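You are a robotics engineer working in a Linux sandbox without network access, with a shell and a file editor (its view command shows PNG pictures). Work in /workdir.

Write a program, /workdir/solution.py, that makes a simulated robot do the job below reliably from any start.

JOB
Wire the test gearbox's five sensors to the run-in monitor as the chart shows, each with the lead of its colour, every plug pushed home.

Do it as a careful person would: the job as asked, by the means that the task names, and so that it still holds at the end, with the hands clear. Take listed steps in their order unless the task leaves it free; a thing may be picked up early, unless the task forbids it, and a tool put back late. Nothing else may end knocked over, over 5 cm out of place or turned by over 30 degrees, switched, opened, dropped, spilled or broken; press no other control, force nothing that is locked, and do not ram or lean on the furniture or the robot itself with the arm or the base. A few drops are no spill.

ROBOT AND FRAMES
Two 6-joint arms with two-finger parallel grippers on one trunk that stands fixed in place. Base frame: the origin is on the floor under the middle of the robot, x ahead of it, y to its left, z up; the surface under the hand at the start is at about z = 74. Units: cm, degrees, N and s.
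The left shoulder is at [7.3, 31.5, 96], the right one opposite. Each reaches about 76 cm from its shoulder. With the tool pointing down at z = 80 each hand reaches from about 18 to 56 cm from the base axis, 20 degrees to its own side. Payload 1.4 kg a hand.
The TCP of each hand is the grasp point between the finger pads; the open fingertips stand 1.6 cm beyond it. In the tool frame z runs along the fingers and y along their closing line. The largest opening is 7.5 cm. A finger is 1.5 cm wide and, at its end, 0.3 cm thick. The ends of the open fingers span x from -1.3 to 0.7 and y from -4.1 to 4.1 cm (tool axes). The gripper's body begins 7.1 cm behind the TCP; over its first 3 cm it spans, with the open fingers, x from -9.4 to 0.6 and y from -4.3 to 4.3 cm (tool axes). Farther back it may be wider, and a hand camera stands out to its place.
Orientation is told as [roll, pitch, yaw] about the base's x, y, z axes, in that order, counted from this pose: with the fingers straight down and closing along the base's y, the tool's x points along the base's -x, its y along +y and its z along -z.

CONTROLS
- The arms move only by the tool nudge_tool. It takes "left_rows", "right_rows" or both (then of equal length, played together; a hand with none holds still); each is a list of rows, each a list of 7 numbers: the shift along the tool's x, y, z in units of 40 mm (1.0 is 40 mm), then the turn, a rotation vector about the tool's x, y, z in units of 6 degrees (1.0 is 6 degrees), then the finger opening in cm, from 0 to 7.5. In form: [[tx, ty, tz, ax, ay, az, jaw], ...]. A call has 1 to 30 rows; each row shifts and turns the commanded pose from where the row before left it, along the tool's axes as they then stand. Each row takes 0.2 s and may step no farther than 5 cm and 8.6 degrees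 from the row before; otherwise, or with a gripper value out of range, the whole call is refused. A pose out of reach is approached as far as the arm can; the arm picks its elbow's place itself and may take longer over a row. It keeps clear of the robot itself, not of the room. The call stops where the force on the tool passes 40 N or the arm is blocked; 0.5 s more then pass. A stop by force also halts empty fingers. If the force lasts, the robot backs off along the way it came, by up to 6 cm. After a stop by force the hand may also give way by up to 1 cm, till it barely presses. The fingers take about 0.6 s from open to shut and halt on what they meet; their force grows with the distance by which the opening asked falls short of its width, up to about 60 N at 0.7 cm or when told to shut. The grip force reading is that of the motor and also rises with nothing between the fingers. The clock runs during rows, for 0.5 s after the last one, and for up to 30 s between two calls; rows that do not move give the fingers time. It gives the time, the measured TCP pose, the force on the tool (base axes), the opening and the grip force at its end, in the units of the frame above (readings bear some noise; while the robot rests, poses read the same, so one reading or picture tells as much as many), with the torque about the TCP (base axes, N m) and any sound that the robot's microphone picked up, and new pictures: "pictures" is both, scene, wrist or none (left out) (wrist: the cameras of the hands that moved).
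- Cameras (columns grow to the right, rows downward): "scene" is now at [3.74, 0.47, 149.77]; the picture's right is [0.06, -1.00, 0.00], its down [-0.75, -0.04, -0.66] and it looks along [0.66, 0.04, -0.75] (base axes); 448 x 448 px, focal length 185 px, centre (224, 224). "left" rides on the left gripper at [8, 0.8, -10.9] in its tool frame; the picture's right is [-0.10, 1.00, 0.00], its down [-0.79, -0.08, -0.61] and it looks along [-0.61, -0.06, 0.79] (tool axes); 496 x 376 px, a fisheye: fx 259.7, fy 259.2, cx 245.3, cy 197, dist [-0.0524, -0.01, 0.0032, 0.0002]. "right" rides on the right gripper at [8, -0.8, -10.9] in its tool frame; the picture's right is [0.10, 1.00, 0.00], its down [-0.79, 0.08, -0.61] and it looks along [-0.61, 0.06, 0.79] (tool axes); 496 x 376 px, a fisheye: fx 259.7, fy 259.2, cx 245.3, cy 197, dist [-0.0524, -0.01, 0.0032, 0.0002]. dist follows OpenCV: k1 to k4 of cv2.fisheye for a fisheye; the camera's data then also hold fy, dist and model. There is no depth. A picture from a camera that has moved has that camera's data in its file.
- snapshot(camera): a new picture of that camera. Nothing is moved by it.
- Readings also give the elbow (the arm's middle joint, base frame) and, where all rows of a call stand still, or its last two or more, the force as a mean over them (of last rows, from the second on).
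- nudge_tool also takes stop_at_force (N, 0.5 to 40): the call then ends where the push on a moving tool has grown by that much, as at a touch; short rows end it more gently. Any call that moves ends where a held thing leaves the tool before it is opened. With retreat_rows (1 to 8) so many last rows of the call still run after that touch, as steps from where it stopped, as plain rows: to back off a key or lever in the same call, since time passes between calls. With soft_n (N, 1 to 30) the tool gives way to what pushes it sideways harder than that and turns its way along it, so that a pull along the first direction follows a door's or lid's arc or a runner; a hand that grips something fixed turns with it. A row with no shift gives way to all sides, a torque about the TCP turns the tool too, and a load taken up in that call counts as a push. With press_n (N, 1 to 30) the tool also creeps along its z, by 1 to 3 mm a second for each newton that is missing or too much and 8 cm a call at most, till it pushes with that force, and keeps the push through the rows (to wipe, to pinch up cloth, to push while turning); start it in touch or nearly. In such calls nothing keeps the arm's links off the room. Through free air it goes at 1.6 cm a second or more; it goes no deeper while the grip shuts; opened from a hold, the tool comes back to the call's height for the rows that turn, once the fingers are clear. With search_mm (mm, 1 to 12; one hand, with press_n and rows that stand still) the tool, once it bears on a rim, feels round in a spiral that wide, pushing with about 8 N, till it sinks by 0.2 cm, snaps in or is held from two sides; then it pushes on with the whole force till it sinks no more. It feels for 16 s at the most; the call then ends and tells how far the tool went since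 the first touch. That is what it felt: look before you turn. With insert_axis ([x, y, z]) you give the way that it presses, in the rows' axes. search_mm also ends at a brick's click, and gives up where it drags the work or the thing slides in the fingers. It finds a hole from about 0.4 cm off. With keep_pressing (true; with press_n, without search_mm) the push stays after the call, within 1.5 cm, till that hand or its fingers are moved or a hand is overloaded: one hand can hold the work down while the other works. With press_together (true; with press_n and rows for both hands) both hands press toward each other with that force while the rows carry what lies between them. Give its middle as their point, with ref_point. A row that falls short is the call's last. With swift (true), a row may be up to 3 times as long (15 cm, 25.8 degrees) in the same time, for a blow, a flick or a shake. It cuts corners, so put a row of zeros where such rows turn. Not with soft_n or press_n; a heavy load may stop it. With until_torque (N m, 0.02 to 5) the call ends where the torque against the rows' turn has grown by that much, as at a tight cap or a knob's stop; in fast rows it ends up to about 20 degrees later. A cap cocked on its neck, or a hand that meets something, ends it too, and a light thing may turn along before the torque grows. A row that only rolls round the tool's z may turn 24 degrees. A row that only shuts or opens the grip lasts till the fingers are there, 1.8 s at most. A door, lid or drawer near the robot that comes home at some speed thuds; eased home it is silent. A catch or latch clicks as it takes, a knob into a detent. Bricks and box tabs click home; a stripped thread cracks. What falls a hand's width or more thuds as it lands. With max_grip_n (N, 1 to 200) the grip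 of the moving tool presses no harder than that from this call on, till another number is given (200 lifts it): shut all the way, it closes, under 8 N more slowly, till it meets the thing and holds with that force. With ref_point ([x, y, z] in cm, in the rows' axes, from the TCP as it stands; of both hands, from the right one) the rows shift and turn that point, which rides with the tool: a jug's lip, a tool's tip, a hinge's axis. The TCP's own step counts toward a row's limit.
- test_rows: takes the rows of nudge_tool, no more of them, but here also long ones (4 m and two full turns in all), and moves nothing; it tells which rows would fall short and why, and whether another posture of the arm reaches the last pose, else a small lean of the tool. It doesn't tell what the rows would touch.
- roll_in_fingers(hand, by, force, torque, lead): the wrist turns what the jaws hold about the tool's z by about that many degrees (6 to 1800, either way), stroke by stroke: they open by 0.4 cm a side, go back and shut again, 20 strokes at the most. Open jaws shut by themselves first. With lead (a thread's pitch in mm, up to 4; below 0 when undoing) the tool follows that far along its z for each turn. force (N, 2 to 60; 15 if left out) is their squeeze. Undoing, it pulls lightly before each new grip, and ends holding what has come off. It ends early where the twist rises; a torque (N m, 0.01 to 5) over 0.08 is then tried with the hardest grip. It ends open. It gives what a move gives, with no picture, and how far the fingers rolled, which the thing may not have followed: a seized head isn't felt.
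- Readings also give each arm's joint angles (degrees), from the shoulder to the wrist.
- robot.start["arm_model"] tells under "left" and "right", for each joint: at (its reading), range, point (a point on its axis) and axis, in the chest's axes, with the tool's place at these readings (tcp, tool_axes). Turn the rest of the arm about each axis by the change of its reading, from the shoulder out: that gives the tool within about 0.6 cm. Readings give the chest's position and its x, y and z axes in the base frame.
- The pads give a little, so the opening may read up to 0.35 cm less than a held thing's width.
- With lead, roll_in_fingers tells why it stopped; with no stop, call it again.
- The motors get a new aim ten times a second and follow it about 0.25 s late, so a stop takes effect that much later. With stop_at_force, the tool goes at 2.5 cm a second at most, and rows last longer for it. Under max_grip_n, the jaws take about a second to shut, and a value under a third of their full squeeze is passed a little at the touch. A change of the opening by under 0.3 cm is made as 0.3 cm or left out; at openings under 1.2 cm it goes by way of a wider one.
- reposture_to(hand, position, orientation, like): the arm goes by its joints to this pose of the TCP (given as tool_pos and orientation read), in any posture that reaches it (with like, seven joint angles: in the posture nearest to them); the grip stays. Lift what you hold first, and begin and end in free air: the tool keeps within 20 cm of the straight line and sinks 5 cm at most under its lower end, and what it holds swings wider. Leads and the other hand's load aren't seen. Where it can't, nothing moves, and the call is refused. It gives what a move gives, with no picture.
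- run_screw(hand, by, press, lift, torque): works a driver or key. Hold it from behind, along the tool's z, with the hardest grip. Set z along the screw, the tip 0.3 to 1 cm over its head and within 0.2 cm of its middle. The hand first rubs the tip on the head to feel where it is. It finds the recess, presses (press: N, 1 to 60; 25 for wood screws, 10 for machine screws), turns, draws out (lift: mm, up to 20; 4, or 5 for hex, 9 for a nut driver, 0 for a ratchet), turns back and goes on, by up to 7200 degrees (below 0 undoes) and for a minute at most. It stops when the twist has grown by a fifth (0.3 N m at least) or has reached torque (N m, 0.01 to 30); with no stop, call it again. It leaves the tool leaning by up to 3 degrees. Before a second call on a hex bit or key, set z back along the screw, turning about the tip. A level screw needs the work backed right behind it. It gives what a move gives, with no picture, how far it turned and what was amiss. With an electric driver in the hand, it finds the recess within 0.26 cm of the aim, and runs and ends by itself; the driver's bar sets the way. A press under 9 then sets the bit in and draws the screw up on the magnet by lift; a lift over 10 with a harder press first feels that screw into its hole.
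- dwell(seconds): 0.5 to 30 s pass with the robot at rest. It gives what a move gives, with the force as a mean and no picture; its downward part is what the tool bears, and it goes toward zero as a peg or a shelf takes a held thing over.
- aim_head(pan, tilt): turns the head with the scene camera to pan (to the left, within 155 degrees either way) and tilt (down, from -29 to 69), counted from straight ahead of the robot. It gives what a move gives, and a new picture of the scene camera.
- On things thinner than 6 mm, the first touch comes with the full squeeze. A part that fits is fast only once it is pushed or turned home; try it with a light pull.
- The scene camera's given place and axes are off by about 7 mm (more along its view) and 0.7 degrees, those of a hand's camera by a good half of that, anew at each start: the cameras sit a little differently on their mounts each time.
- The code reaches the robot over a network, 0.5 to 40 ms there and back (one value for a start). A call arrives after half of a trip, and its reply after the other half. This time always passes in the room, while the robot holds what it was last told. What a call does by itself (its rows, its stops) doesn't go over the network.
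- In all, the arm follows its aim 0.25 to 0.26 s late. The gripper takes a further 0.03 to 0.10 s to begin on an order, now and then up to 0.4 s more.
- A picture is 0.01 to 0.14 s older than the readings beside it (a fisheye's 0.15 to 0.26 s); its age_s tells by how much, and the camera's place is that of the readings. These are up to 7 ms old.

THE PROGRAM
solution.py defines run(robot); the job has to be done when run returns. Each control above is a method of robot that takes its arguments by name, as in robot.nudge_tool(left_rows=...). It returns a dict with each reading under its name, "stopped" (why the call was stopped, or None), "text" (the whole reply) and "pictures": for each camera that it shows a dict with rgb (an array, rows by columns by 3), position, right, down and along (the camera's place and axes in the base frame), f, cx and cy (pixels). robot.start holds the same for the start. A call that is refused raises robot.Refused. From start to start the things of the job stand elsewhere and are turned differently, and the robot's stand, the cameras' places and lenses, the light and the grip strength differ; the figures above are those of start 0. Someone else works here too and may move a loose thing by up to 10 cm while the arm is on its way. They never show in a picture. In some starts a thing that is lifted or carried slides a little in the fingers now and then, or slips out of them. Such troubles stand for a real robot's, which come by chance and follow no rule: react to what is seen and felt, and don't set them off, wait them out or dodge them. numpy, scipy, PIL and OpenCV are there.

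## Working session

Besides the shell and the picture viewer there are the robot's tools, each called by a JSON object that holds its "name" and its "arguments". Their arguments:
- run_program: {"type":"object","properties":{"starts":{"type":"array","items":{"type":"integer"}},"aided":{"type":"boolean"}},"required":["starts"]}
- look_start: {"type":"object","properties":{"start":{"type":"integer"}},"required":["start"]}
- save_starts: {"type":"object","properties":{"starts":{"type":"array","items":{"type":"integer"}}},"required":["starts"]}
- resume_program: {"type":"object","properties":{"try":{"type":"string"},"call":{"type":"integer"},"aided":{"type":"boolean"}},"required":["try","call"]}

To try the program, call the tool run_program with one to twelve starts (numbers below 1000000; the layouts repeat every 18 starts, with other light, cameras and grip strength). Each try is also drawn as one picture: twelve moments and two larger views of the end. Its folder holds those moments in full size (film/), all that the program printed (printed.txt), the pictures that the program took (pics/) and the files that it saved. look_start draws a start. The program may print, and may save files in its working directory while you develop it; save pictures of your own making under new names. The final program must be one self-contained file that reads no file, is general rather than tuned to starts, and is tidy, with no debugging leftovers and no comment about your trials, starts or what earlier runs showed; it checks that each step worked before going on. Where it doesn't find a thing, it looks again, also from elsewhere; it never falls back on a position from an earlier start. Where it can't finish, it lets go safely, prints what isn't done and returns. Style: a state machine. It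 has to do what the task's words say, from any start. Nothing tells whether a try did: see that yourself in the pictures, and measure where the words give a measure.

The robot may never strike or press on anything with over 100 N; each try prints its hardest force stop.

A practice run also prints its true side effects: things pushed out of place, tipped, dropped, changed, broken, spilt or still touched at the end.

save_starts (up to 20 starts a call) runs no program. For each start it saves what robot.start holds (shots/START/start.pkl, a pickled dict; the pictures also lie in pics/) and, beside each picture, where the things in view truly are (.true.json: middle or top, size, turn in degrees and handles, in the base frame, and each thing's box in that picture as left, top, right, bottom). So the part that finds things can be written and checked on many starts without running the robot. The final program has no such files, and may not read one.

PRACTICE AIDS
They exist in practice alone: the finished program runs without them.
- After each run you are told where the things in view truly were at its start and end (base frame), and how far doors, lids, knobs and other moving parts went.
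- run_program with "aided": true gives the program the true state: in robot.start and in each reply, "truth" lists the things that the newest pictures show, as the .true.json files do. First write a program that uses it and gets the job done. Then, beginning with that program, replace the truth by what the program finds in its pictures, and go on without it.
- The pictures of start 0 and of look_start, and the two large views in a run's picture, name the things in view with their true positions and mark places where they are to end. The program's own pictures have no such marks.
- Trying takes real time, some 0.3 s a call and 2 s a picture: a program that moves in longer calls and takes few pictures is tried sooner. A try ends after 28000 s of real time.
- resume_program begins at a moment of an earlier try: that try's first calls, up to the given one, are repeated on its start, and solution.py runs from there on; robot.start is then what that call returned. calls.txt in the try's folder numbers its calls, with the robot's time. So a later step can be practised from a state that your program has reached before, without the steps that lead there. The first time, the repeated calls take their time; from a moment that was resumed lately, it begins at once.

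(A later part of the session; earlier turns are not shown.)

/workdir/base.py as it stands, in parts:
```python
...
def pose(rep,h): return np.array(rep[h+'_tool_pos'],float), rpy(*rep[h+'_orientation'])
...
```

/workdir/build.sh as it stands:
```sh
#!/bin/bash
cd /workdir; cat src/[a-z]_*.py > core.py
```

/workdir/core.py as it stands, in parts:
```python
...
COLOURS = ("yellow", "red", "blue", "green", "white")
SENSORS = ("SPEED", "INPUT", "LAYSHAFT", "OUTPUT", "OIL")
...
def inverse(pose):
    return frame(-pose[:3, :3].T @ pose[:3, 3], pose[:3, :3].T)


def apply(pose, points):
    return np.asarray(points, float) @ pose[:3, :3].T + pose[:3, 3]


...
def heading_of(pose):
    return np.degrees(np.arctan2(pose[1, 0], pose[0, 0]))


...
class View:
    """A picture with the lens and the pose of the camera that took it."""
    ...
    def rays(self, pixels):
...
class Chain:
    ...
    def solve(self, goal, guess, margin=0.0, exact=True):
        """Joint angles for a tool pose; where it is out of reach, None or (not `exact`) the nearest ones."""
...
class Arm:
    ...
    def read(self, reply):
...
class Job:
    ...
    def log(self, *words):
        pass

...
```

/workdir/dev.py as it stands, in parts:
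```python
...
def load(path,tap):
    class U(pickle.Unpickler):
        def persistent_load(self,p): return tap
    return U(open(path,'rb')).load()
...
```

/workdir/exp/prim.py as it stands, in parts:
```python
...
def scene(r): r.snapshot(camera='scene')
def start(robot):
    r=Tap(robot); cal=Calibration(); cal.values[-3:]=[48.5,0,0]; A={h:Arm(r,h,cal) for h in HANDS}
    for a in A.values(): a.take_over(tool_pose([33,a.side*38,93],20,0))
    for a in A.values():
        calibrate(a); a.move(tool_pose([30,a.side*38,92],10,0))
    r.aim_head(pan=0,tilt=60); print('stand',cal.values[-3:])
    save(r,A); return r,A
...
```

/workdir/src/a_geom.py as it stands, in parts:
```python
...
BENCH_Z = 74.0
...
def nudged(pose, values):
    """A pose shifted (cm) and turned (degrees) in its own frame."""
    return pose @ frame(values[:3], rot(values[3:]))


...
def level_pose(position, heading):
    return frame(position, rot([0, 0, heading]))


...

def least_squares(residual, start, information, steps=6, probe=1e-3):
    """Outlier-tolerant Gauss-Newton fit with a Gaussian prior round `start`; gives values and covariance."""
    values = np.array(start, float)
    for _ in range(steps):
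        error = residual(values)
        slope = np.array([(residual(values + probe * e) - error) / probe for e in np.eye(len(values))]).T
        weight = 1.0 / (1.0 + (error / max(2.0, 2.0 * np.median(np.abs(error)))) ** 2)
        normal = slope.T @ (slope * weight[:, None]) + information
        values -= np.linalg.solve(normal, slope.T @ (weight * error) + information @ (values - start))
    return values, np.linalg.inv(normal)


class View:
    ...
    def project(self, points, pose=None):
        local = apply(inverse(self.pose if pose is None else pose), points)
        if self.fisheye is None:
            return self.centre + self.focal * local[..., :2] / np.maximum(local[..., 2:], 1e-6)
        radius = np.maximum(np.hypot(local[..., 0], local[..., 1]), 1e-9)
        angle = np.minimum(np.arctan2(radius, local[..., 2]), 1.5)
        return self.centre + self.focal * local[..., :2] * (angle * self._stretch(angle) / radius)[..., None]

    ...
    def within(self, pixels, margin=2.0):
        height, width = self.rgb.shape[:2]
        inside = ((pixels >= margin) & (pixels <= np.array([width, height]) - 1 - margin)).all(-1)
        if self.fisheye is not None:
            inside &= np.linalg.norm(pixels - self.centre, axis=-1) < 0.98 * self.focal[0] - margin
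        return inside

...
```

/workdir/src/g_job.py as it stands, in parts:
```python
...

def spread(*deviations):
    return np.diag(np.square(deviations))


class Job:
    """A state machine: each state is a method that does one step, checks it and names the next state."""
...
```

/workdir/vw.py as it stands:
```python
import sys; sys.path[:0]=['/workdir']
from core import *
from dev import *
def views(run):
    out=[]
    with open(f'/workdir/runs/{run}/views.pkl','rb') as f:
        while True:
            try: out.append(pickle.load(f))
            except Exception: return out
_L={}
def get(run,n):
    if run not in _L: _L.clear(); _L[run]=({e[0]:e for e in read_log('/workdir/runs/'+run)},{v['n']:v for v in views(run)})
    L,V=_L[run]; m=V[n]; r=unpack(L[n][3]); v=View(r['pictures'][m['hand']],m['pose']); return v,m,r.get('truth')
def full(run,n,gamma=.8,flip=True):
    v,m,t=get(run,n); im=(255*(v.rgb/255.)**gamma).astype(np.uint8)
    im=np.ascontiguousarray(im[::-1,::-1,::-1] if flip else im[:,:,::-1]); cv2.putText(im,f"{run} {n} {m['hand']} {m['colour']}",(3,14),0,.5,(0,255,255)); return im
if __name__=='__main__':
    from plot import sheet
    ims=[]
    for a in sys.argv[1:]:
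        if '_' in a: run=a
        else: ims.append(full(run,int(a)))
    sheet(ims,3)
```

```bash
cd /workdir && ls shots/0 shots/0/pics runs/024_start0 | head -40; cat shots/0/pics/*scene.true.json | head -c 3000; python - <<'E'
import cv2,glob,numpy as np
ims=[cv2.imread(glob.glob(f'shots/{i}/pics/*scene.png')[0]) for i in (0,1,2,3,4,5)]
ims=[cv2.resize(im[40:300,40:420],None,fx=1.6,fy=1.6,interpolation=cv2.INTER_CUBIC) for im in ims]
cv2.imwrite('v/m.png',np.vstack([np.hstack(ims[:3]),np.hstack(ims[3:])]))
E
```

```text
runs/024_start0:
calls.txt
ck
dev.txt
film
film.png
log.pkl
pics
printed.txt
solution.py
views.pkl

shots/0:
pics
start.pkl

shots/0/pics:
000_left.json
000_left.png
000_left.true.json
000_right.json
000_right.png
000_right.true.json
000_scene.json
000_scene.png
000_scene.true.json
{"time_s": 0.0, "things": [{"name": "yellow lead", "centre": [55.6, -32.2, 74.3], "corners": [[66.3, -37.1, 74.2], [67.4, -32.1, 74.2], [41.5, -28.1, 74.7], [42.3, -32.8, 74.7]], "top_z": 74.7}, {"name": "yellow plug", "centre": [37.6, -28.8, 74.7], "size": [1.5, 1.5, 6.0], "yaw": -81.0, "tilt": 90, "foot_top_z": [74.0, 75.5], "box": [295, 274, 303, 291]}, {"name": "yellow plug", "centre": [38.4, -33.5, 74.7], "size": [1.5, 1.5, 6.0], "yaw": -81.0, "tilt": 90, "foot_top_z": [74.0, 75.5], "box": [306, 273, 314, 290]}, {"name": "red lead", "centre": [65.4, 47.9, 74.3], "corners": [[77.1, 45.2, 74.2], [77.5, 49.3, 74.2], [51.8, 51.3, 74.7], [51.4, 46.5, 74.7]], "top_z": 74.7, "box": [127, 211, 156, 248]}, {"name": "red plug", "centre": [47.8, 51.6, 74.7], "size": [1.5, 1.5, 6.0], "yaw": -94.0, "tilt": 90, "foot_top_z": [74.0, 75.5], "box": [119, 247, 127, 260]}, {"name": "red plug", "centre": [47.4, 46.8, 74.7], "size": [1.5, 1.5, 6.0], "yaw": -94.0, "tilt": 90, "foot_top_z":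 [74.0, 75.5], "box": [129, 248, 137, 261]}, {"name": "blue lead", "centre": [52.2, -49.5, 74.3], "corners": [[62.8, -55.4, 74.2], [63.7, -51.1, 74.2], [39.7, -43.0, 74.7], [38.2, -47.6, 74.7]], "top_z": 74.7, "box": [331, 236, 346, 284]}, {"name": "blue plug", "centre": [35.9, -41.8, 74.7], "size": [1.5, 1.5, 6.0], "yaw": -108.0, "tilt": 90, "foot_top_z": [74.0, 75.5], "box": [330, 280, 335, 296]}, {"name": "blue plug", "centre": [34.4, -46.4, 74.7], "size": [1.5, 1.5, 6.0], "yaw": -108.0, "tilt": 90, "foot_top_z": [74.0, 75.5], "box": [343, 284, 348, 301]}, {"name": "green lead", "centre": [52.2, 36.1, 74.3], "corners": [[37.7, 34.3, 74.7], [63.7, 34.4, 74.2], [64.1, 39.0, 74.2], [39.2, 38.8, 74.7]], "top_z": 74.7, "box": [143, 229, 166, 276]}, {"name": "green plug", "centre": [35.5, 40.1, 74.7], "size": [1.5, 1.5, 6.0], "yaw": -109.0, "tilt": 90, "foot_top_z": [74.0, 75.5], "box": [132, 272, 144, 287]}, {"name": "green plug", "centre": [33.9, 35.6, 74.7], "size": [1.5, 1.5, 6.0], "yaw": -109.0, "tilt": 90, "foot_top_z": [74.0, 75.5], "box": [141, 276, 153, 291]}, {"name": "white lead", "centre": [54.3, 56.7, 74.3], "corners": [[40.3, 54.9, 74.7], [65.9, 54.0, 74.2], [65.8, 59.0, 74.2], [40.5, 59.7, 74.7]], "top_z": 74.7, "box": [98, 224, 134, 268]}, {"name": "white plug", "centre": [36.5, 59.9, 74.7], "size": [1.5, 1.5, 6.0], "yaw": -92.0, "tilt": 90, "foot_top_z": [74.0, 75.5], "box": [89, 267, 99, 283]}, {"name": "white plug", "centre": [36.3, 55.1, 74.7], "size": [1.5, 1.5, 6.0], "yaw": -92.0, "tilt": 90, "foot_top_z": [74.0, 75.5], "box": [99, 268, 109, 283]}]}
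```

View /workdir/v/m.png

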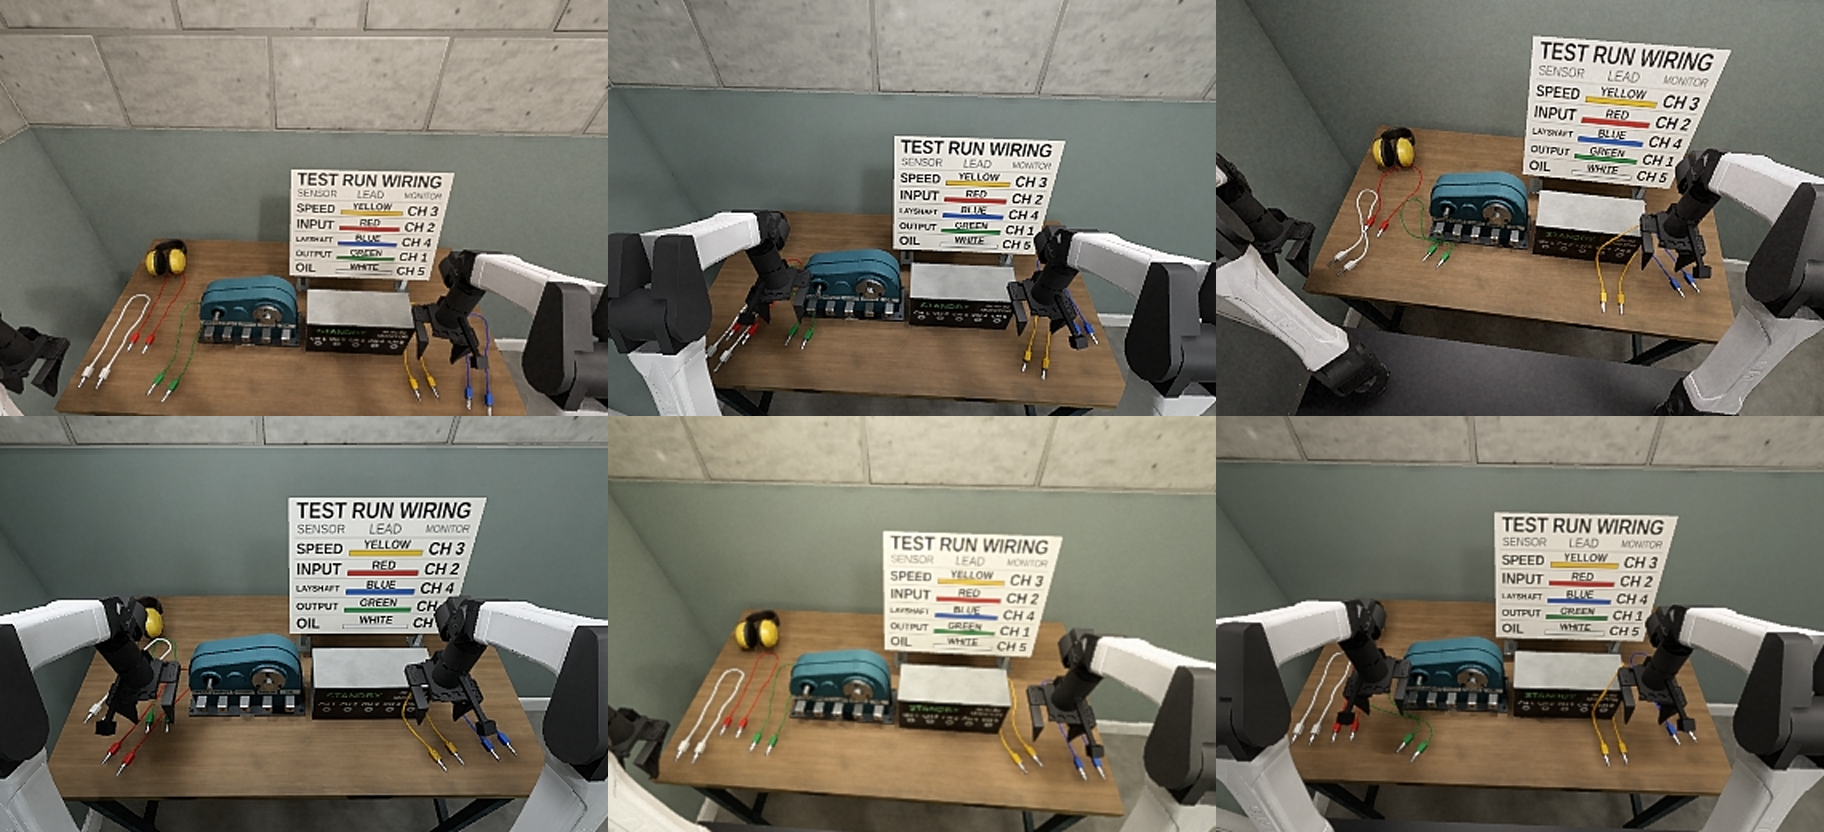

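```bash
cd /workdir && python - <<'E'
from vw import *
V=views('024_start0'); print([(v['n'],v['hand'],v['state']) for v in V[:16]])
for r in ('024_start0','024_start1','024_start2'):
    V=views(r); print(r,fmt if 0 else V[-1]['stand'][:2,3],heading_of(V[-1]['stand']))
E
python vw.py 024_start0 5 8 11 14 17 33; ls runs | tr '\n' ' '
```

```text
[(5, 'left', 'calibrate'), (8, 'left', 'calibrate'), (11, 'left', 'calibrate'), (14, 'left', 'calibrate'), (17, 'left', 'calibrate'), (20, 'left', 'calibrate'), (23, 'left', 'calibrate'), (26, 'left', 'calibrate'), (30, 'right', 'calibrate'), (33, 'right', 'calibrate'), (36, 'right', 'calibrate'), (39, 'right', 'calibrate'), (42, 'right', 'calibrate'), (45, 'right', 'calibrate'), (48, 'right', 'calibrate'), (51, 'right', 'calibrate')]
024_start0 [47.87 -3.58] -1.1673570383710192
024_start1 [48.24 -1.74] 2.159560807568613
024_start2 [47.07 -2.34] 0.8866683051356076
002_start1 003_start0 004_start0 005_start0 006_start0 006_start12 006_start4 007_start0 008_start0 009_start0 010_start0 011_start0 012_start0 013_start0 014_start0 015_start0 016_start0 017_start0 018_start0 019_start0 019_start2 020_start2 021_start0 022_start0 023_start0 024_start0 024_start1 024_start2 024_start3 025_start0 026_start0 027_start0 028_start0 029_start0 030_start0 
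```

View /workdir/v/m.png

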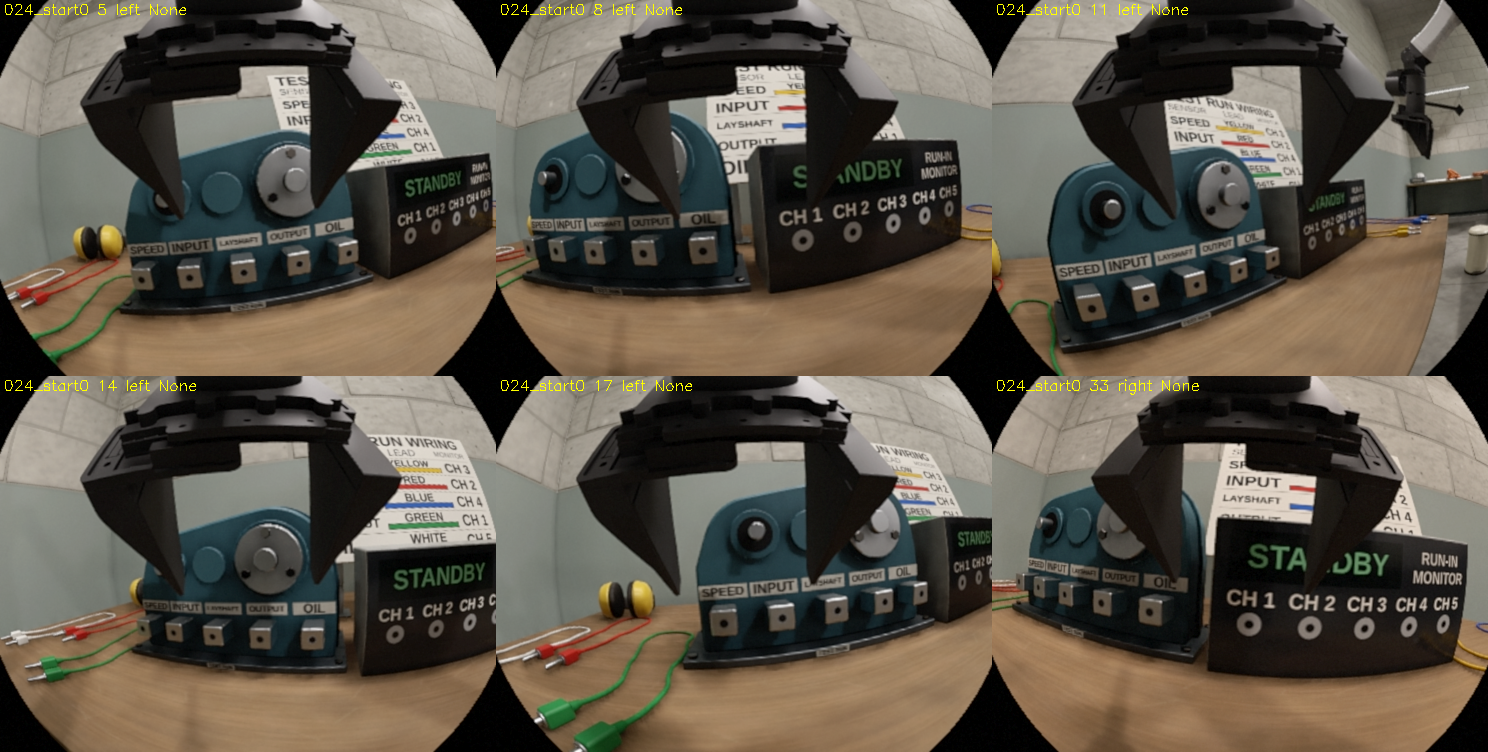

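```bash
cd /workdir && cat > ch1.py <<'E'
from vw import *
import pickle
def quads(view):
    paper=view.rgb.min(2); out=[]
    for level in np.unique(np.percentile(paper,np.arange(55,98,3))):
        mask=(paper>level).astype(np.uint8)
        mask=cv2.morphologyEx(ndimage.binary_fill_holes(mask).astype(np.uint8),cv2.MORPH_OPEN,np.ones((3,3)))
        for c in cv2.findContours(mask,cv2.RETR_EXTERNAL,cv2.CHAIN_APPROX_NONE)[0]:
            if cv2.contourArea(c)<1500: continue
            h=cv2.convexHull(c); q=cv2.approxPolyDP(h,0.03*cv2.arcLength(h,True),True)
            if len(q)==4 and cv2.contourArea(c)>.85*cv2.contourArea(h): out.append((level,q[:,0],cv2.contourArea(c)/cv2.contourArea(h)))
    return out
if __name__=='__main__':
  for i in range(6):
    s=pickle.load(open(f'shots/{i}/start.pkl','rb')); v=View(s['pictures']['scene']); print(i,v.pose[:3,3],s['head pan, tilt'],v.focal)
    for l,q,f in quads(v): print('  ',l,q.tolist(),round(f,2))
E
python ch1.py | head -60; python - <<'E'
import sys; sys.path[:0]=['/workdir']
from vw import *
ims=[]
for n in (5,11,14,8,17,33):
    v,m,t=get('024_start0',n); im=np.ascontiguousarray(v.rgb[::-1,::-1,::-1][30:210,190:490]); ims.append(cv2.resize(im,None,fx=2,fy=2,interpolation=cv2.INTER_CUBIC))
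cv2.imwrite('/workdir/v/m.png',np.vstack([np.hstack(ims[:3]),np.hstack(ims[3:])]))
E
```

```text
0 [  3.74   0.47 149.77] [3.2, 48.8] [184.9 184.9]
   105.0 [[0, 69], [39, 123], [9, 147], [0, 147]] 0.96
   108.0 [[0, 69], [39, 123], [9, 147], [0, 147]] 0.96
   112.0 [[222, 146], [323, 148], [307, 214], [221, 211]] 0.96
   112.0 [[117, 118], [65, 116], [33, 63], [97, 62]] 0.94
   112.0 [[447, 166], [161, 144], [42, 15], [447, 0]] 0.88
   115.0 [[222, 146], [323, 148], [307, 214], [221, 211]] 0.96
   115.0 [[117, 118], [58, 110], [34, 66], [97, 62]] 0.91
   118.0 [[222, 146], [323, 148], [307, 214], [221, 211]] 0.96
   118.0 [[97, 62], [117, 117], [58, 109], [37, 65]] 0.87
   122.0 [[222, 146], [323, 148], [307, 214], [221, 211]] 0.96
   122.0 [[447, 0], [447, 123], [116, 101], [142, 0]] 0.93
   122.0 [[136, 0], [149, 57], [86, 55], [73, 8]] 0.9
   128.0 [[222, 146], [323, 148], [307, 214], [221, 211]] 0.96
   128.0 [[447, 0], [444, 57], [389, 57], [416, 0]] 0.98
   128.0 [[447, 123], [151, 117], [142, 0], [413, 0]] 0.86
   135.0 [[222, 146], [323, 148], [307, 214], [221, 211]] 0.98
   135.0 [[439, 64], [403, 119], [309, 119], [324, 64]] 0.97
   141.0 [[222, 146], [323, 148], [307, 214], [221, 211]] 0.98
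   141.0 [[438, 65], [403, 119], [319, 120], [324, 64]] 0.93
   141.0 [[320, 63], [297, 117], [214, 119], [210, 63]] 0.95
   141.0 [[409, 0], [379, 57], [269, 54], [275, 0]] 0.98
   141.0 [[270, 0], [262, 57], [152, 46], [147, 16]] 0.94
   146.0 [[222, 146], [323, 148], [307, 214], [221, 211]] 0.98
   146.0 [[409, 0], [383, 54], [269, 53], [276, 0]] 0.95
   146.0 [[270, 0], [262, 57], [179, 56], [191, 0]] 0.93
   150.0 [[222, 146], [323, 148], [307, 214], [221, 211]] 0.98
   155.0 [[222, 146], [323, 148], [307, 214], [221, 211]] 0.98
   155.0 [[269, 0], [262, 56], [212, 56], [209, 6]] 0.87
   160.0 [[222, 146], [323, 148], [307, 214], [221, 211]] 0.98
   170.0 [[222, 146], [322, 148], [307, 214], [221, 211]] 0.89
1 [  3.25   0.49 149.11] [3.6, 53.4] [187.2 187.2]
   92.0 [[447, 0], [408, 222], [0, 116], [13, 0]] 0.86
   109.0 [[11, 32], [81, 28], [107, 93], [42, 84]] 0.92
   113.0 [[447, 131], [219, 195], [32, 2], [447, 0]] 0.85
   125.0 [[219, 125], [325, 128], [306, 198], [219, 195]] 0.98
   136.0 [[219, 125], [325, 128], [306, 198], [219, 194]] 0.98
   144.0 [[219, 125], [324, 128], [306, 198], [219, 194]] 0.98
   144.0 [[311, 97], [330, 32], [445, 35], [411, 96]] 0.95
   152.0 [[219, 125], [324, 128], [306, 198], [219, 194]] 0.98
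   152.0 [[206, 31], [325, 37], [305, 96], [217, 83]] 0.92
   152.0 [[397, 8], [376, 25], [271, 21], [273, 0]] 0.87
   152.0 [[266, 0], [263, 24], [175, 22], [183, 0]] 0.92
   159.0 [[219, 125], [324, 128], [306, 198], [219, 194]] 0.98
   159.0 [[364, 2], [344, 24], [271, 20], [273, 0]] 0.88
   166.0 [[219, 125], [324, 128], [306, 198], [219, 194]] 0.98
   176.0 [[219, 125], [324, 128], [306, 198], [219, 194]] 0.98
   201.0 [[219, 125], [324, 128], [311, 178], [219, 165]] 0.88
2 [  1.68   0.76 147.58] [7.0, 65.7] [178.6 178.6]
   85.0 [[174, 204], [237, 202], [298, 240], [181, 231]] 0.86
   85.0 [[422, 193], [232, 148], [58, 1], [447, 0]] 0.89
   97.0 [[444, 159], [232, 148], [114, 2], [447, 0]] 0.89
   125.0 [[238, 62], [361, 71], [323, 157], [232, 148]] 0.98
   125.0 [[447, 0], [447, 35], [230, 23], [230, 0]] 0.97
   125.0 [[228, 0], [228, 26], [150, 17], [150, 0]] 0.88
   137.0 [[238, 62], [361, 71], [323, 157], [232, 148]] 0.98
   137.0 [[447, 0], [441, 34], [352, 29], [364, 0]] 0.96
   137.0 [[357, 0], [345, 28], [230, 22], [230, 0]] 0.98
   154.0 [[238, 63], [360, 71], [322, 157], [232, 148]] 0.98
   179.0 [[238, 63], [360, 71], [322, 157], [232, 148]] 0.98
```

View /workdir/v/m.png

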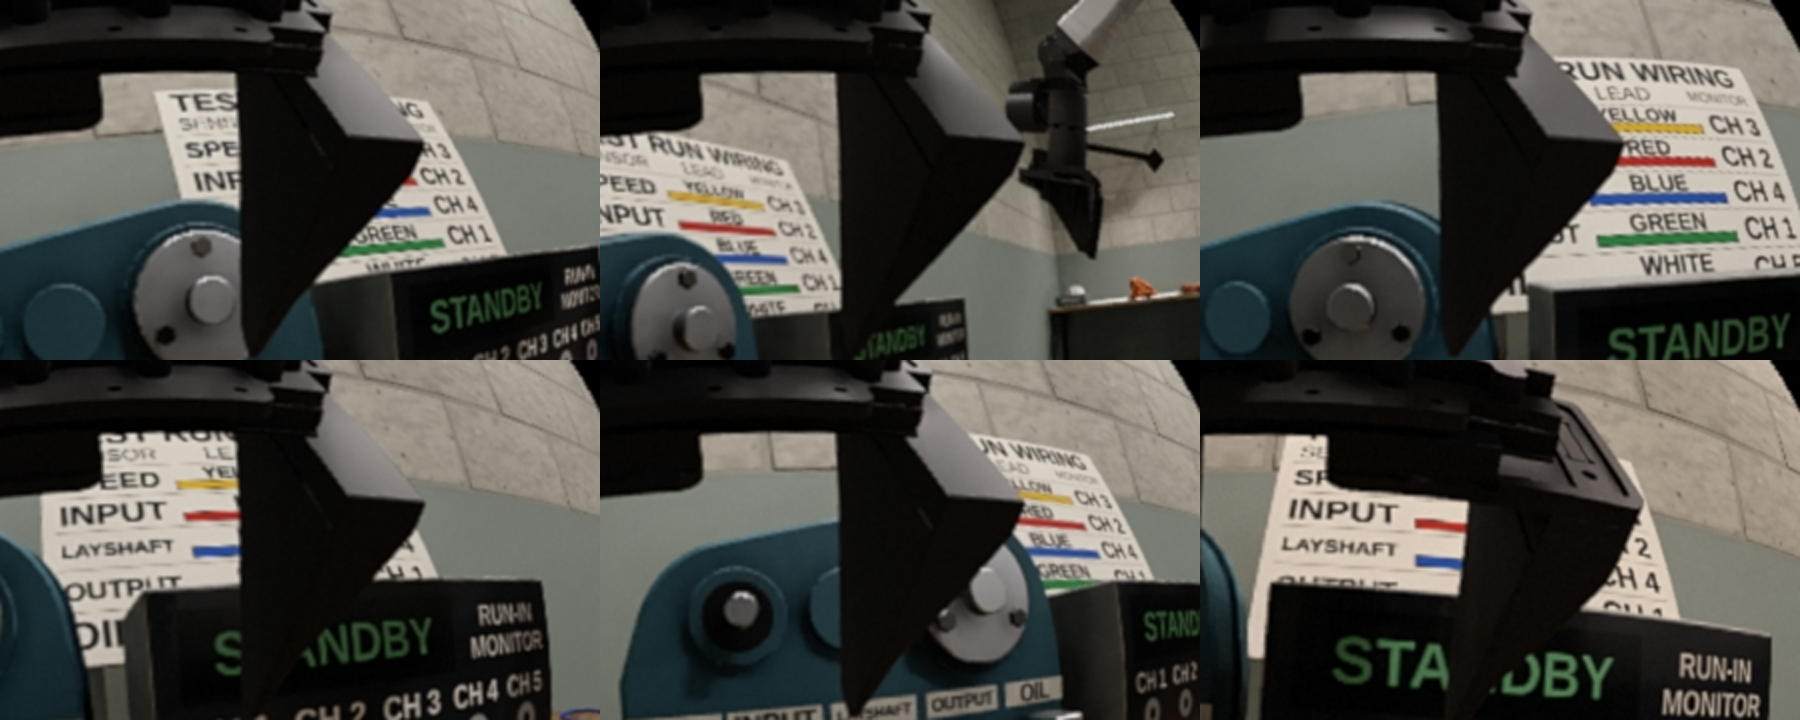

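```bash
cd /workdir && cat > ch2.py <<'E'
from vw import *
import pickle
s=pickle.load(open('shots/0/start.pkl','rb')); H=View(s['pictures']['scene'])
stand=views('024_start0')[-1]['stand']
def ray(n,x,y):
    v,m,t=get('024_start0',n); px=np.array([495-(190+x/2-.25),375-(30+y/2-.25)]); return v.pose[:3,3],v.rays(px)
def tri(R):
    A=sum(np.eye(3)-np.outer(d,d) for o,d in R); b=sum((np.eye(3)-np.outer(d,d))@o for o,d in R); p=np.linalg.solve(A,b)
    print(apply(inverse(stand),p),[round(np.linalg.norm(np.cross(p-o,d)),2) for o,d in R])
h=lambda x,y:(H.pose[:3,3],H.rays([x,y]))
tri([h(221.5,145.5),ray(5,155,92)])
tri([h(323.7,147.5),ray(5,429,101),ray(11,186,163),ray(14,539,69),ray(17,484,92),ray(33,430,102)])
tri([h(307.3,214.5),ray(11,241,310)])
tri([h(220.5,211.5),ray(33,47,297)])
E
python ch2.py
```

```text
[32.2  10.74 38.76] [np.float64(0.93), np.float64(0.93)]
[ 32.95 -32.14  39.35] [np.float64(0.55), np.float64(2.46), np.float64(0.68), np.float64(1.02), np.float64(0.49), np.float64(0.9)]
[ 21.39 -31.07  13.14] [np.float64(1.89), np.float64(1.89)]
[19.98  9.47 11.17] [np.float64(0.07), np.float64(0.07)]
```

```bash
cd /workdir && cat > src/f_chart.py <<'E'


# ---------------------------------------------------------------- reading the chart

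# The chart's board in the stand's frame: its top left corner, and its edges to the right and downward.
BOARD = np.array([[32.3, 10.55, 39.0], [0.0, -42.0, 0.0], [-12.0, 0.0, -27.2]])
UNIT_SQUARE = np.array([[0, 0], [1, 0], [1, 1], [0, 1]], np.float32)


def bright_quadrangles(rgb):
    """The corners, clockwise from the top left, of each large bright patch with four sides."""
    paper = rgb.min(2)
    for level in np.unique(np.percentile(paper, np.arange(55, 98, 3))):
        mask = ndimage.binary_opening(ndimage.binary_fill_holes(paper > level), np.ones((3, 3)))
        for contour in cv2.findContours(mask.astype(np.uint8), cv2.RETR_EXTERNAL, cv2.CHAIN_APPROX_NONE)[0]:
            hull = cv2.convexHull(contour)
            corners = cv2.approxPolyDP(hull, 0.03 * cv2.arcLength(hull, True), True)[:, 0].astype(float)
            if len(corners) == 4 and cv2.contourArea(contour) > max(1500.0, 0.9 * cv2.contourArea(hull)):
                rays = corners - corners.mean(0)
                yield (corners + 0.4 * np.sign(rays))[np.argsort(np.arctan2(rays[:, 1], rays[:, 0]))]


def find_board(view):
    """The stand's x, y and heading, and a square-on picture of its chart; None if that is not in full view."""
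    found = []
    for corners in bright_quadrangles(view.rgb):
        def residual(values):
            stand = level_pose([*values[:2], BENCH_Z], values[2])
            return (view.project(apply(stand, BOARD[0] + UNIT_SQUARE @ BOARD[1:]), nudged(view.pose, values[3:])) - corners).ravel()

        start = np.r_[50.0, np.zeros(8)]
        values, _ = least_squares(residual, start, np.linalg.inv(spread(20.0, 20.0, 8.0, *[0.7] * 6)))
        misfit = np.linalg.norm(np.r_[residual(values), values[3:] / 0.7])
        if misfit < 6.0 and view.within(corners).all():
            warp = cv2.getPerspectiveTransform(corners.astype(np.float32), UNIT_SQUARE * np.float32([420, 300]))
            found.append((misfit, values[:3], cv2.warpPerspective(view.rgb, warp, (420, 300), flags=cv2.INTER_CUBIC)))
    return min(found, key=lambda item: item[0])[1:] if found else None
E
python - <<'E'
s=open('/workdir/src/g_job.py').read()
t='''def spread(*deviations):
    return np.diag(np.square(deviations))


'''
s=s.replace(t,''); open('/workdir/src/g_job.py','w').write(s)
s=open('/workdir/src/a_geom.py').read()
s=s.replace("def least_squares(",t+"def least_squares("); open('/workdir/src/a_geom.py','w').write(s)
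E
./build.sh; cat > ch3.py <<'E'
from vw import *
import pickle
ims=[]
for i in range(18):
    s=pickle.load(open(f'shots/{i}/start.pkl','rb')); v=View(s['pictures']['scene']); r=find_board(v)
    print(i,s['head pan, tilt'],r and r[0])
    if r: ims.append(r[1][:,:,::-1])
ims=(ims+[ims[0]*0]*16)[:16]
cv2.imwrite('v/m.png',np.vstack([np.hstack(ims[i:i+4]) for i in range(0,16,4)]))
E
time python ch3.py
```

```text
0 [3.2, 48.8] [47.25 -5.25  0.4 ]
1 [3.6, 53.4] [47.65 -3.49  0.13]
2 [7.0, 65.7] [46.83 -4.95 -0.69]
3 [-0.9, 57.0] None
4 [4.2, 55.4] [48.48 -0.4   1.07]
5 [2.0, 57.8] [46.52 -3.98 -0.17]
6 [4.4, 53.5] [47.77 -3.9   0.23]
7 [2.9, 52.6] [46.54 -5.27  0.67]
8 [1.9, 52.7] [47.13 -4.76  0.61]
9 [1.5, 61.1] [46.71 -4.5   0.39]
10 [5.5, 54.4] [47.59  1.58  0.04]
11 [1.1, 54.3] [47.04 -2.61 -0.88]
12 [7.8, 58.1] [47.81 -5.64  1.04]
13 [5.3, 57.0] [46.47 -5.01  0.88]
14 [4.7, 50.2] [46.51 -5.26  0.69]
15 [0.6, 53.8] None
16 [9.2, 59.5] [47.34 -0.19  0.31]
17 [1.1, 47.5] [48.13 -6.5   1.1 ]
real	0m2.852s
user	0m3.062s
sys	0m0.111s
```

View /workdir/v/m.png

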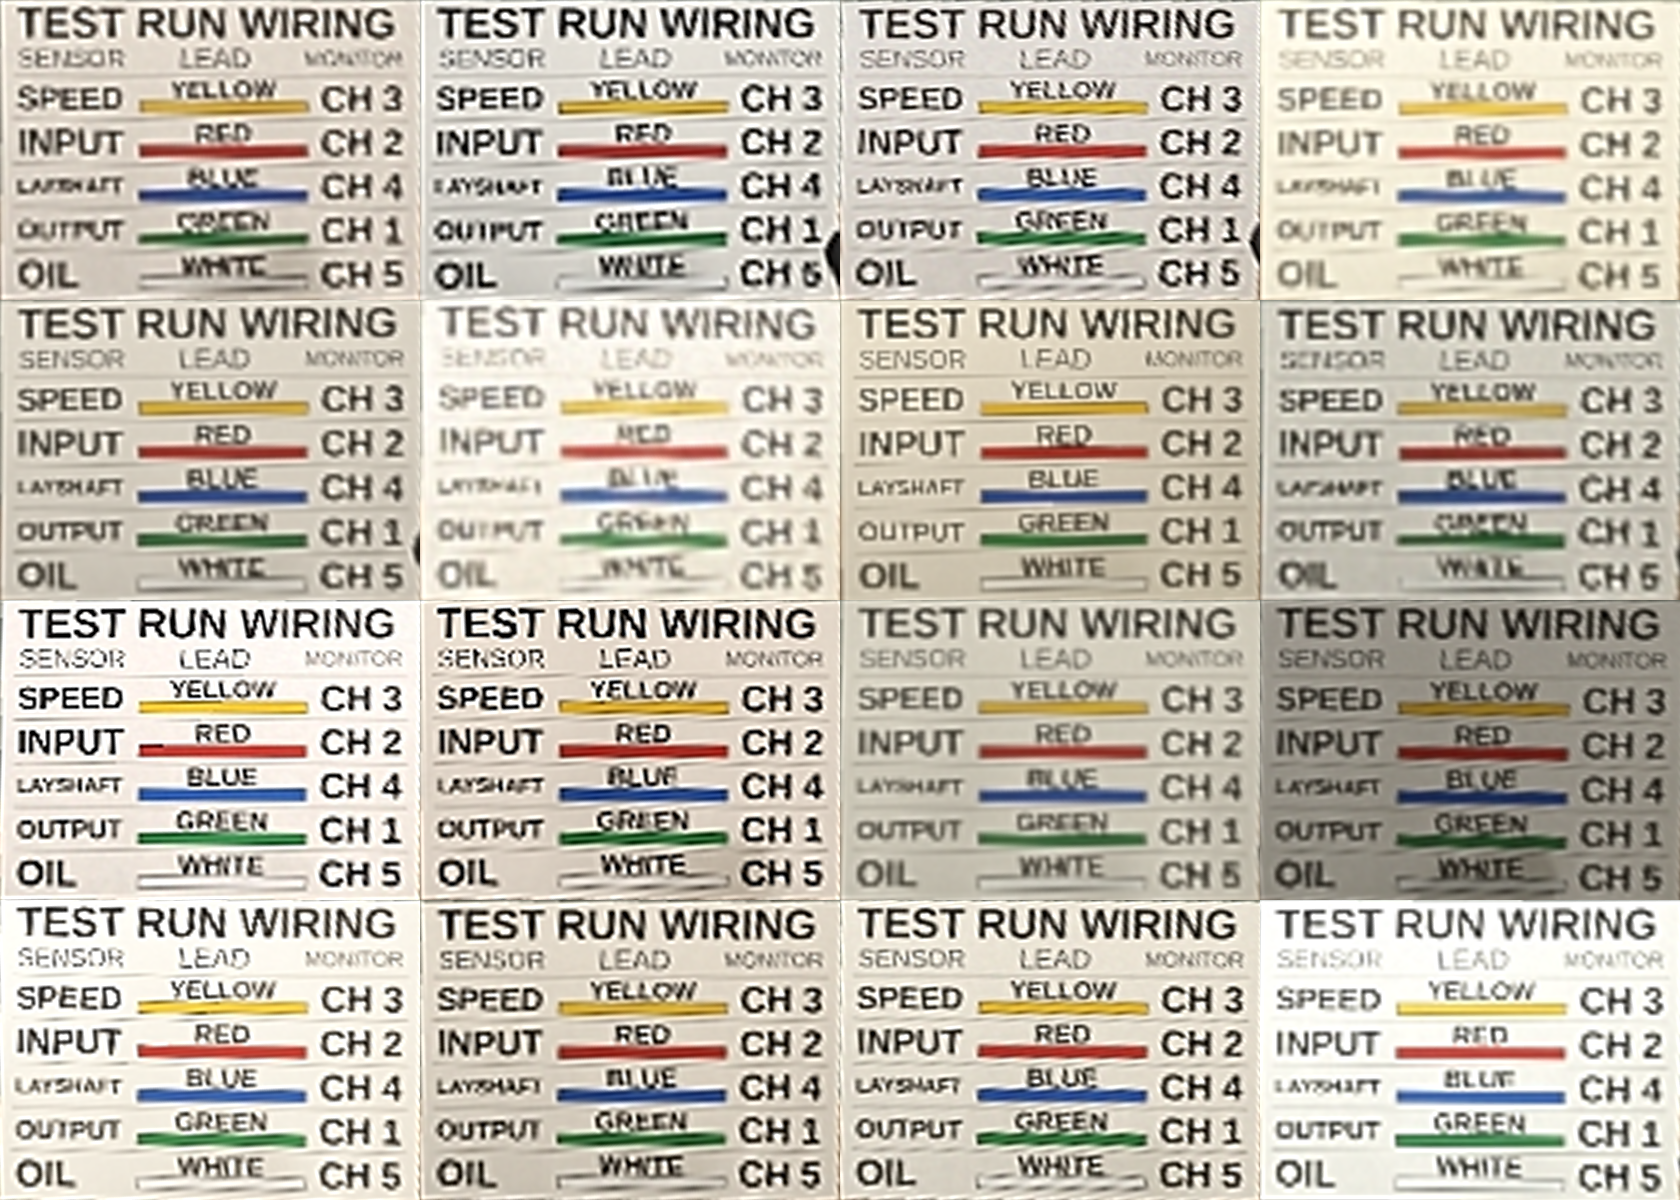

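```bash
cd /workdir && grep -h "seat " runs/024_start[012]/dev.txt | cut -c1-150 | head -20
cat >> src/f_chart.py <<'E'


def lettering(ink):
    """The inked part of a patch as a unit vector, whatever its size, and the logarithm of its proportions."""
    rows, columns = [np.nonzero(profile > 0.4 * profile.max())[0] for profile in (ink.max(1), ink.max(0))]
    word = ink[rows[0]:rows[-1] + 1, columns[0]:columns[-1] + 1]
    shape = cv2.resize(word, (48, 16), interpolation=cv2.INTER_AREA)
    shape = cv2.GaussianBlur(shape, (0, 0), 1.0).ravel()
    return (shape - shape.mean()) / np.linalg.norm(shape - shape.mean()), np.log(word.shape[1] / word.shape[0])


def likeness(cell, word):
    """How much the print in a cell of the chart looks like a word."""
    grey = cv2.GaussianBlur(cell.mean(2), (0, 0), 1.0)
    printed = cv2.putText(np.zeros((90, 400), np.uint8), word, (10, 65), cv2.FONT_HERSHEY_SIMPLEX, 2.0, 255, 7)
    (seen, width), (known, known_width) = lettering(np.percentile(grey, 90) - grey), lettering(printed.astype(np.float32))
    return seen @ known - 0.5 * abs(width - known_width)


def assign(scores):
    """The best one-to-one choice of a column for each row, and its lead over the next best."""
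    orders = np.array(list(itertools.permutations(range(len(scores)))))
    totals = np.asarray(scores)[np.arange(len(scores)), orders].sum(1)
    second, first = np.argsort(totals)[-2:]
    return orders[first], totals[first] - totals[second]


def read_board(board):
    """Each lead's two sockets as the chart shows them, and how sure the least sure part of the reading is."""
    names, colours, digits = [], [], []
    for middle in 99 + 44 * np.arange(5):
        row = board[middle - 16:middle + 17]
        bar = np.median(row[23:26, 145:300], axis=(0, 1)) / np.percentile(row, 85, axis=(0, 1))
        names.append([likeness(row[:, 10:131], name) for name in SENSORS])
        colours.append([-np.linalg.norm(bar - BAR_TINTS[colour]) for colour in COLOURS])
        digits.append([likeness(row[:, 378:410], digit) for digit in "12345"])
    orders, leads = zip(*map(assign, (colours, names, digits)))
    return {COLOURS[colour]: (int(sensor), 5 + int(channel)) for colour, sensor, channel in zip(*orders)}, min(leads)
E
sed -i 's/^UNIT_SQUARE.*/&\nBAR_TINTS = {"yellow": (0.95, 0.8, 0.3), "red": (0.75, 0.25, 0.25), "blue": (0.2, 0.35, 0.7), "green": (0.25, 0.55, 0.3),\n             "white": (0.95, 0.95, 0.95)}/; s/\[32.3, 10.55, 39.0\]/[31.8, 8.8, 39.0]/' src/f_chart.py; ./build.sh
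cat > ch4.py <<'E'
from vw import *
import pickle,core,glob
A=core.assign
def spy(s):
    o,l=A(s); print(o,round(l,2),end='  '); return o,l
core.assign=spy
for f in sorted(glob.glob('shots/*/start.pkl'),key=lambda f:int(f.split('/')[1])):
    s=pickle.load(open(f,'rb')); v=View(s['pictures']['scene']); r=find_board(v)
    print(f[6:9],end=' ')
    if r: print(r[0],end=' '); read_board(r[1].astype(np.float32))
    print()
E
python ch4.py
```

```text
113 seat 0 [2,1,3] 0.02 0.85  T [40.5, -5.8, 74.8]/12/90 [48.0, 27.8, 79.0]/-180/90
215 seat 7 [6,5,8,4,9] -0.13 1.00  T [48.0, -13.4, 79.0]/-237/91 [48.0, 27.8, 79.0]/-180/90
262 seat 4 [3,2,1,5,6] -0.01 0.87  T [48.0, 6.0, 79.0]/17/90 [40.3, 48.6, 74.7]/-246/87
380 seat 4 [1,2,3,5,6] -0.03 0.88  T [48.0, 6.0, 79.0]/-15/90 [35.1, 9.8, 75.0]/-5/90
406 seat 4 [3,2,1,5,6] 0.01 0.89  T [48.0, 6.0, 79.0]/89/90 [36.7, 45.4, 74.7]/33/90
551 seat 4 [3,2,1,5,6] -0.01 0.82  T [48.0, 6.0, 79.0]/-48/90 [13.1, 14.3, 35.0]/-232/14
671 seat 5 [2,3,4,6,8] -0.64 0.98  T [47.4, -3.0, 79.0]/0/90 [37.3, 34.0, 75.0]/6/90
675 seat 5 [2,3,4,6,8,9] -0.61 0.93  T [47.4, -3.0, 79.0]/0/90 [37.3, 34.0, 75.0]/6/90
780 seat 3 [4,2,1] 0.01 0.83  T [47.4, -3.0, 79.0]/0/90 [48.0, 11.6, 79.0]/-1/90
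895 seat 6 [8,9,4] -0.10 0.99  T [48.0, -8.2, 79.0]/-180/90 [27.4, -6.4, 35.0]/85/58
186 seat 0 [1,2,3] -0.10 0.90  T [35.1, -4.7, 75.0]/-155/90 [48.0, 27.8, 79.0]/-181/90
292 seat 7 [9,8,6,5,4] -0.05 0.97  T [48.0, -13.4, 79.0]/-11/90 [48.0, 27.8, 79.0]/-180/90
448 seat 4 [2,1,3,5,6] 0.06 0.83  T [48.0, 6.0, 79.0]/-181/90 [38.7, 48.9, 74.7]/36/83
677 seat 9 [8,6] -0.05 0.98  T [48.0, 6.0, 79.0]/-180/90 [48.0, -23.8, 79.0]/12/90
714 seat 6 [5,3,8] -0.09 0.94  T [48.0, -8.2, 79.0]/-1/91 [48.4, 38.4, 75.2]/-145/92
750 seat 1 [2,3] -0.70 0.96  T [48.0, -8.2, 79.0]/0/90 [47.1, 22.6, 79.0]/0/90
753 seat 1 [2,3] -0.75 0.98  T [48.0, -8.2, 79.0]/0/90 [47.1, 22.6, 79.0]/0/90
762 seat 1 [3,2] -0.05 0.98  T [48.0, -8.2, 79.0]/0/90 [48.0, 22.6, 79.0]/0/90
853 seat 5 [3,2,8] -0.31 0.91  T [45.0, 41.8, 75.1]/-8/90 [47.8, -3.0, 79.0]/-113/91
857 seat 5 [8,3] -0.25 0.93  T [45.0, 41.8, 75.1]/-8/90 [47.8, -3.0, 79.0]/-113/91
0/s [47.73 -3.51  0.4 ] [0 1 2 3 4] 0.48  [0 1 2 3 4] 0.73  [2 1 3 0 4] 0.13  
1/s [48.14 -1.75  0.13] [0 1 2 3 4] 0.52  [0 1 2 3 4] 0.93  [2 1 0 3 4] 0.02  
2/s [47.35 -3.21 -0.69] [0 1 2 3 4] 0.75  [0 1 2 3 4] 1.16  [2 1 0 3 4] 0.06  
3/s 
4/s [48.94  1.35  1.08] [0 1 2 3 4] 0.54  [0 1 2 3 4] 0.77  [2 1 3 0 4] 0.13  
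5/s [47.02 -2.24 -0.16] [0 1 2 3 4] 0.63  [0 1 2 3 4] 0.96  [2 1 3 0 4] 0.03  
6/s [48.26 -2.15  0.24] [0 1 2 3 4] 0.46  [0 1 2 3 4] 0.75  [2 1 3 0 4] 0.15  
7/s [47.01 -3.52  0.68] [0 1 2 3 4] 0.66  [0 1 2 3 4] 1.03  [2 1 3 0 4] 0.12  
8/s [47.6  -3.02  0.62] [0 1 2 3 4] 0.55  [0 1 2 3 4] 1.15  [2 1 3 0 4] 0.14  
9/s [47.2  -2.76  0.39] [0 1 2 3 4] 0.82  [0 1 2 3 4] 1.17  [0 1 3 2 4] 0.03  
10/ [48.09  3.32  0.04] [0 1 2 3 4] 0.68  [0 1 2 3 4] 0.95  [2 1 3 0 4] 0.12  
11/ [47.56 -0.88 -0.87] [0 1 2 3 4] 0.68  [0 1 2 3 4] 0.98  [2 1 3 0 4] 0.14  
12/ [48.27 -3.89  1.04] [0 1 2 3 4] 0.57  [0 1 2 3 4] 1.01  [2 1 3 0 4] 0.04  
13/ [46.94 -3.26  0.89] [0 1 2 3 4] 0.81  [0 1 2 3 4] 0.95  [2 1 3 0 4] 0.04  
14/ [46.98 -3.52  0.7 ] [0 1 2 3 4] 0.6  [0 1 2 3 4] 0.84  [2 1 0 3 4] 0.09  
15/ 
16/ [47.83  1.55  0.31] [0 1 2 3 4] 0.78  [0 1 2 3 4] 0.91  [2 1 3 0 4] 0.14  
17/ [48.6  -4.75  1.1 ] [0 1 2 3 4] 0.65  [0 1 2 3 4] 0.9  [2 1 3 0 4] 0.04  
```

```bash
cd /workdir && cat > ch5.py <<'E'
from vw import *
import pickle,core,glob
print(cv2.__version__)
B=[]
for f in sorted(glob.glob('shots/*/start.pkl'),key=lambda f:int(f.split('/')[1])):
    s=pickle.load(open(f,'rb')); v=View(s['pictures']['scene']); r=find_board(v)
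    if r: B.append(r[1].astype(np.float32))
pickle.dump(B,open('/tmp/boards.pkl','wb'))
M=np.mean(B,0)
row=np.hstack([M[m-16:m+17,372:414] for m in 99+44*np.arange(5)])
T=np.hstack([cv2.resize(cv2.putText(np.zeros((90,100,3),np.uint8),d,(30,65),0,2.0,(255,255,255),7),(42,33)) for d in '32415'])
cv2.imwrite('v/m.png',cv2.resize(np.vstack([row,T]),None,fx=8,fy=8,interpolation=cv2.INTER_NEAREST))
E
python ch5.py
```

```text
4.12.0[ WARN:0@2.565] global loadsave.cpp:1063 imwrite_ Unsupported depth image for selected encoder is fallbacked to CV_8U.
```

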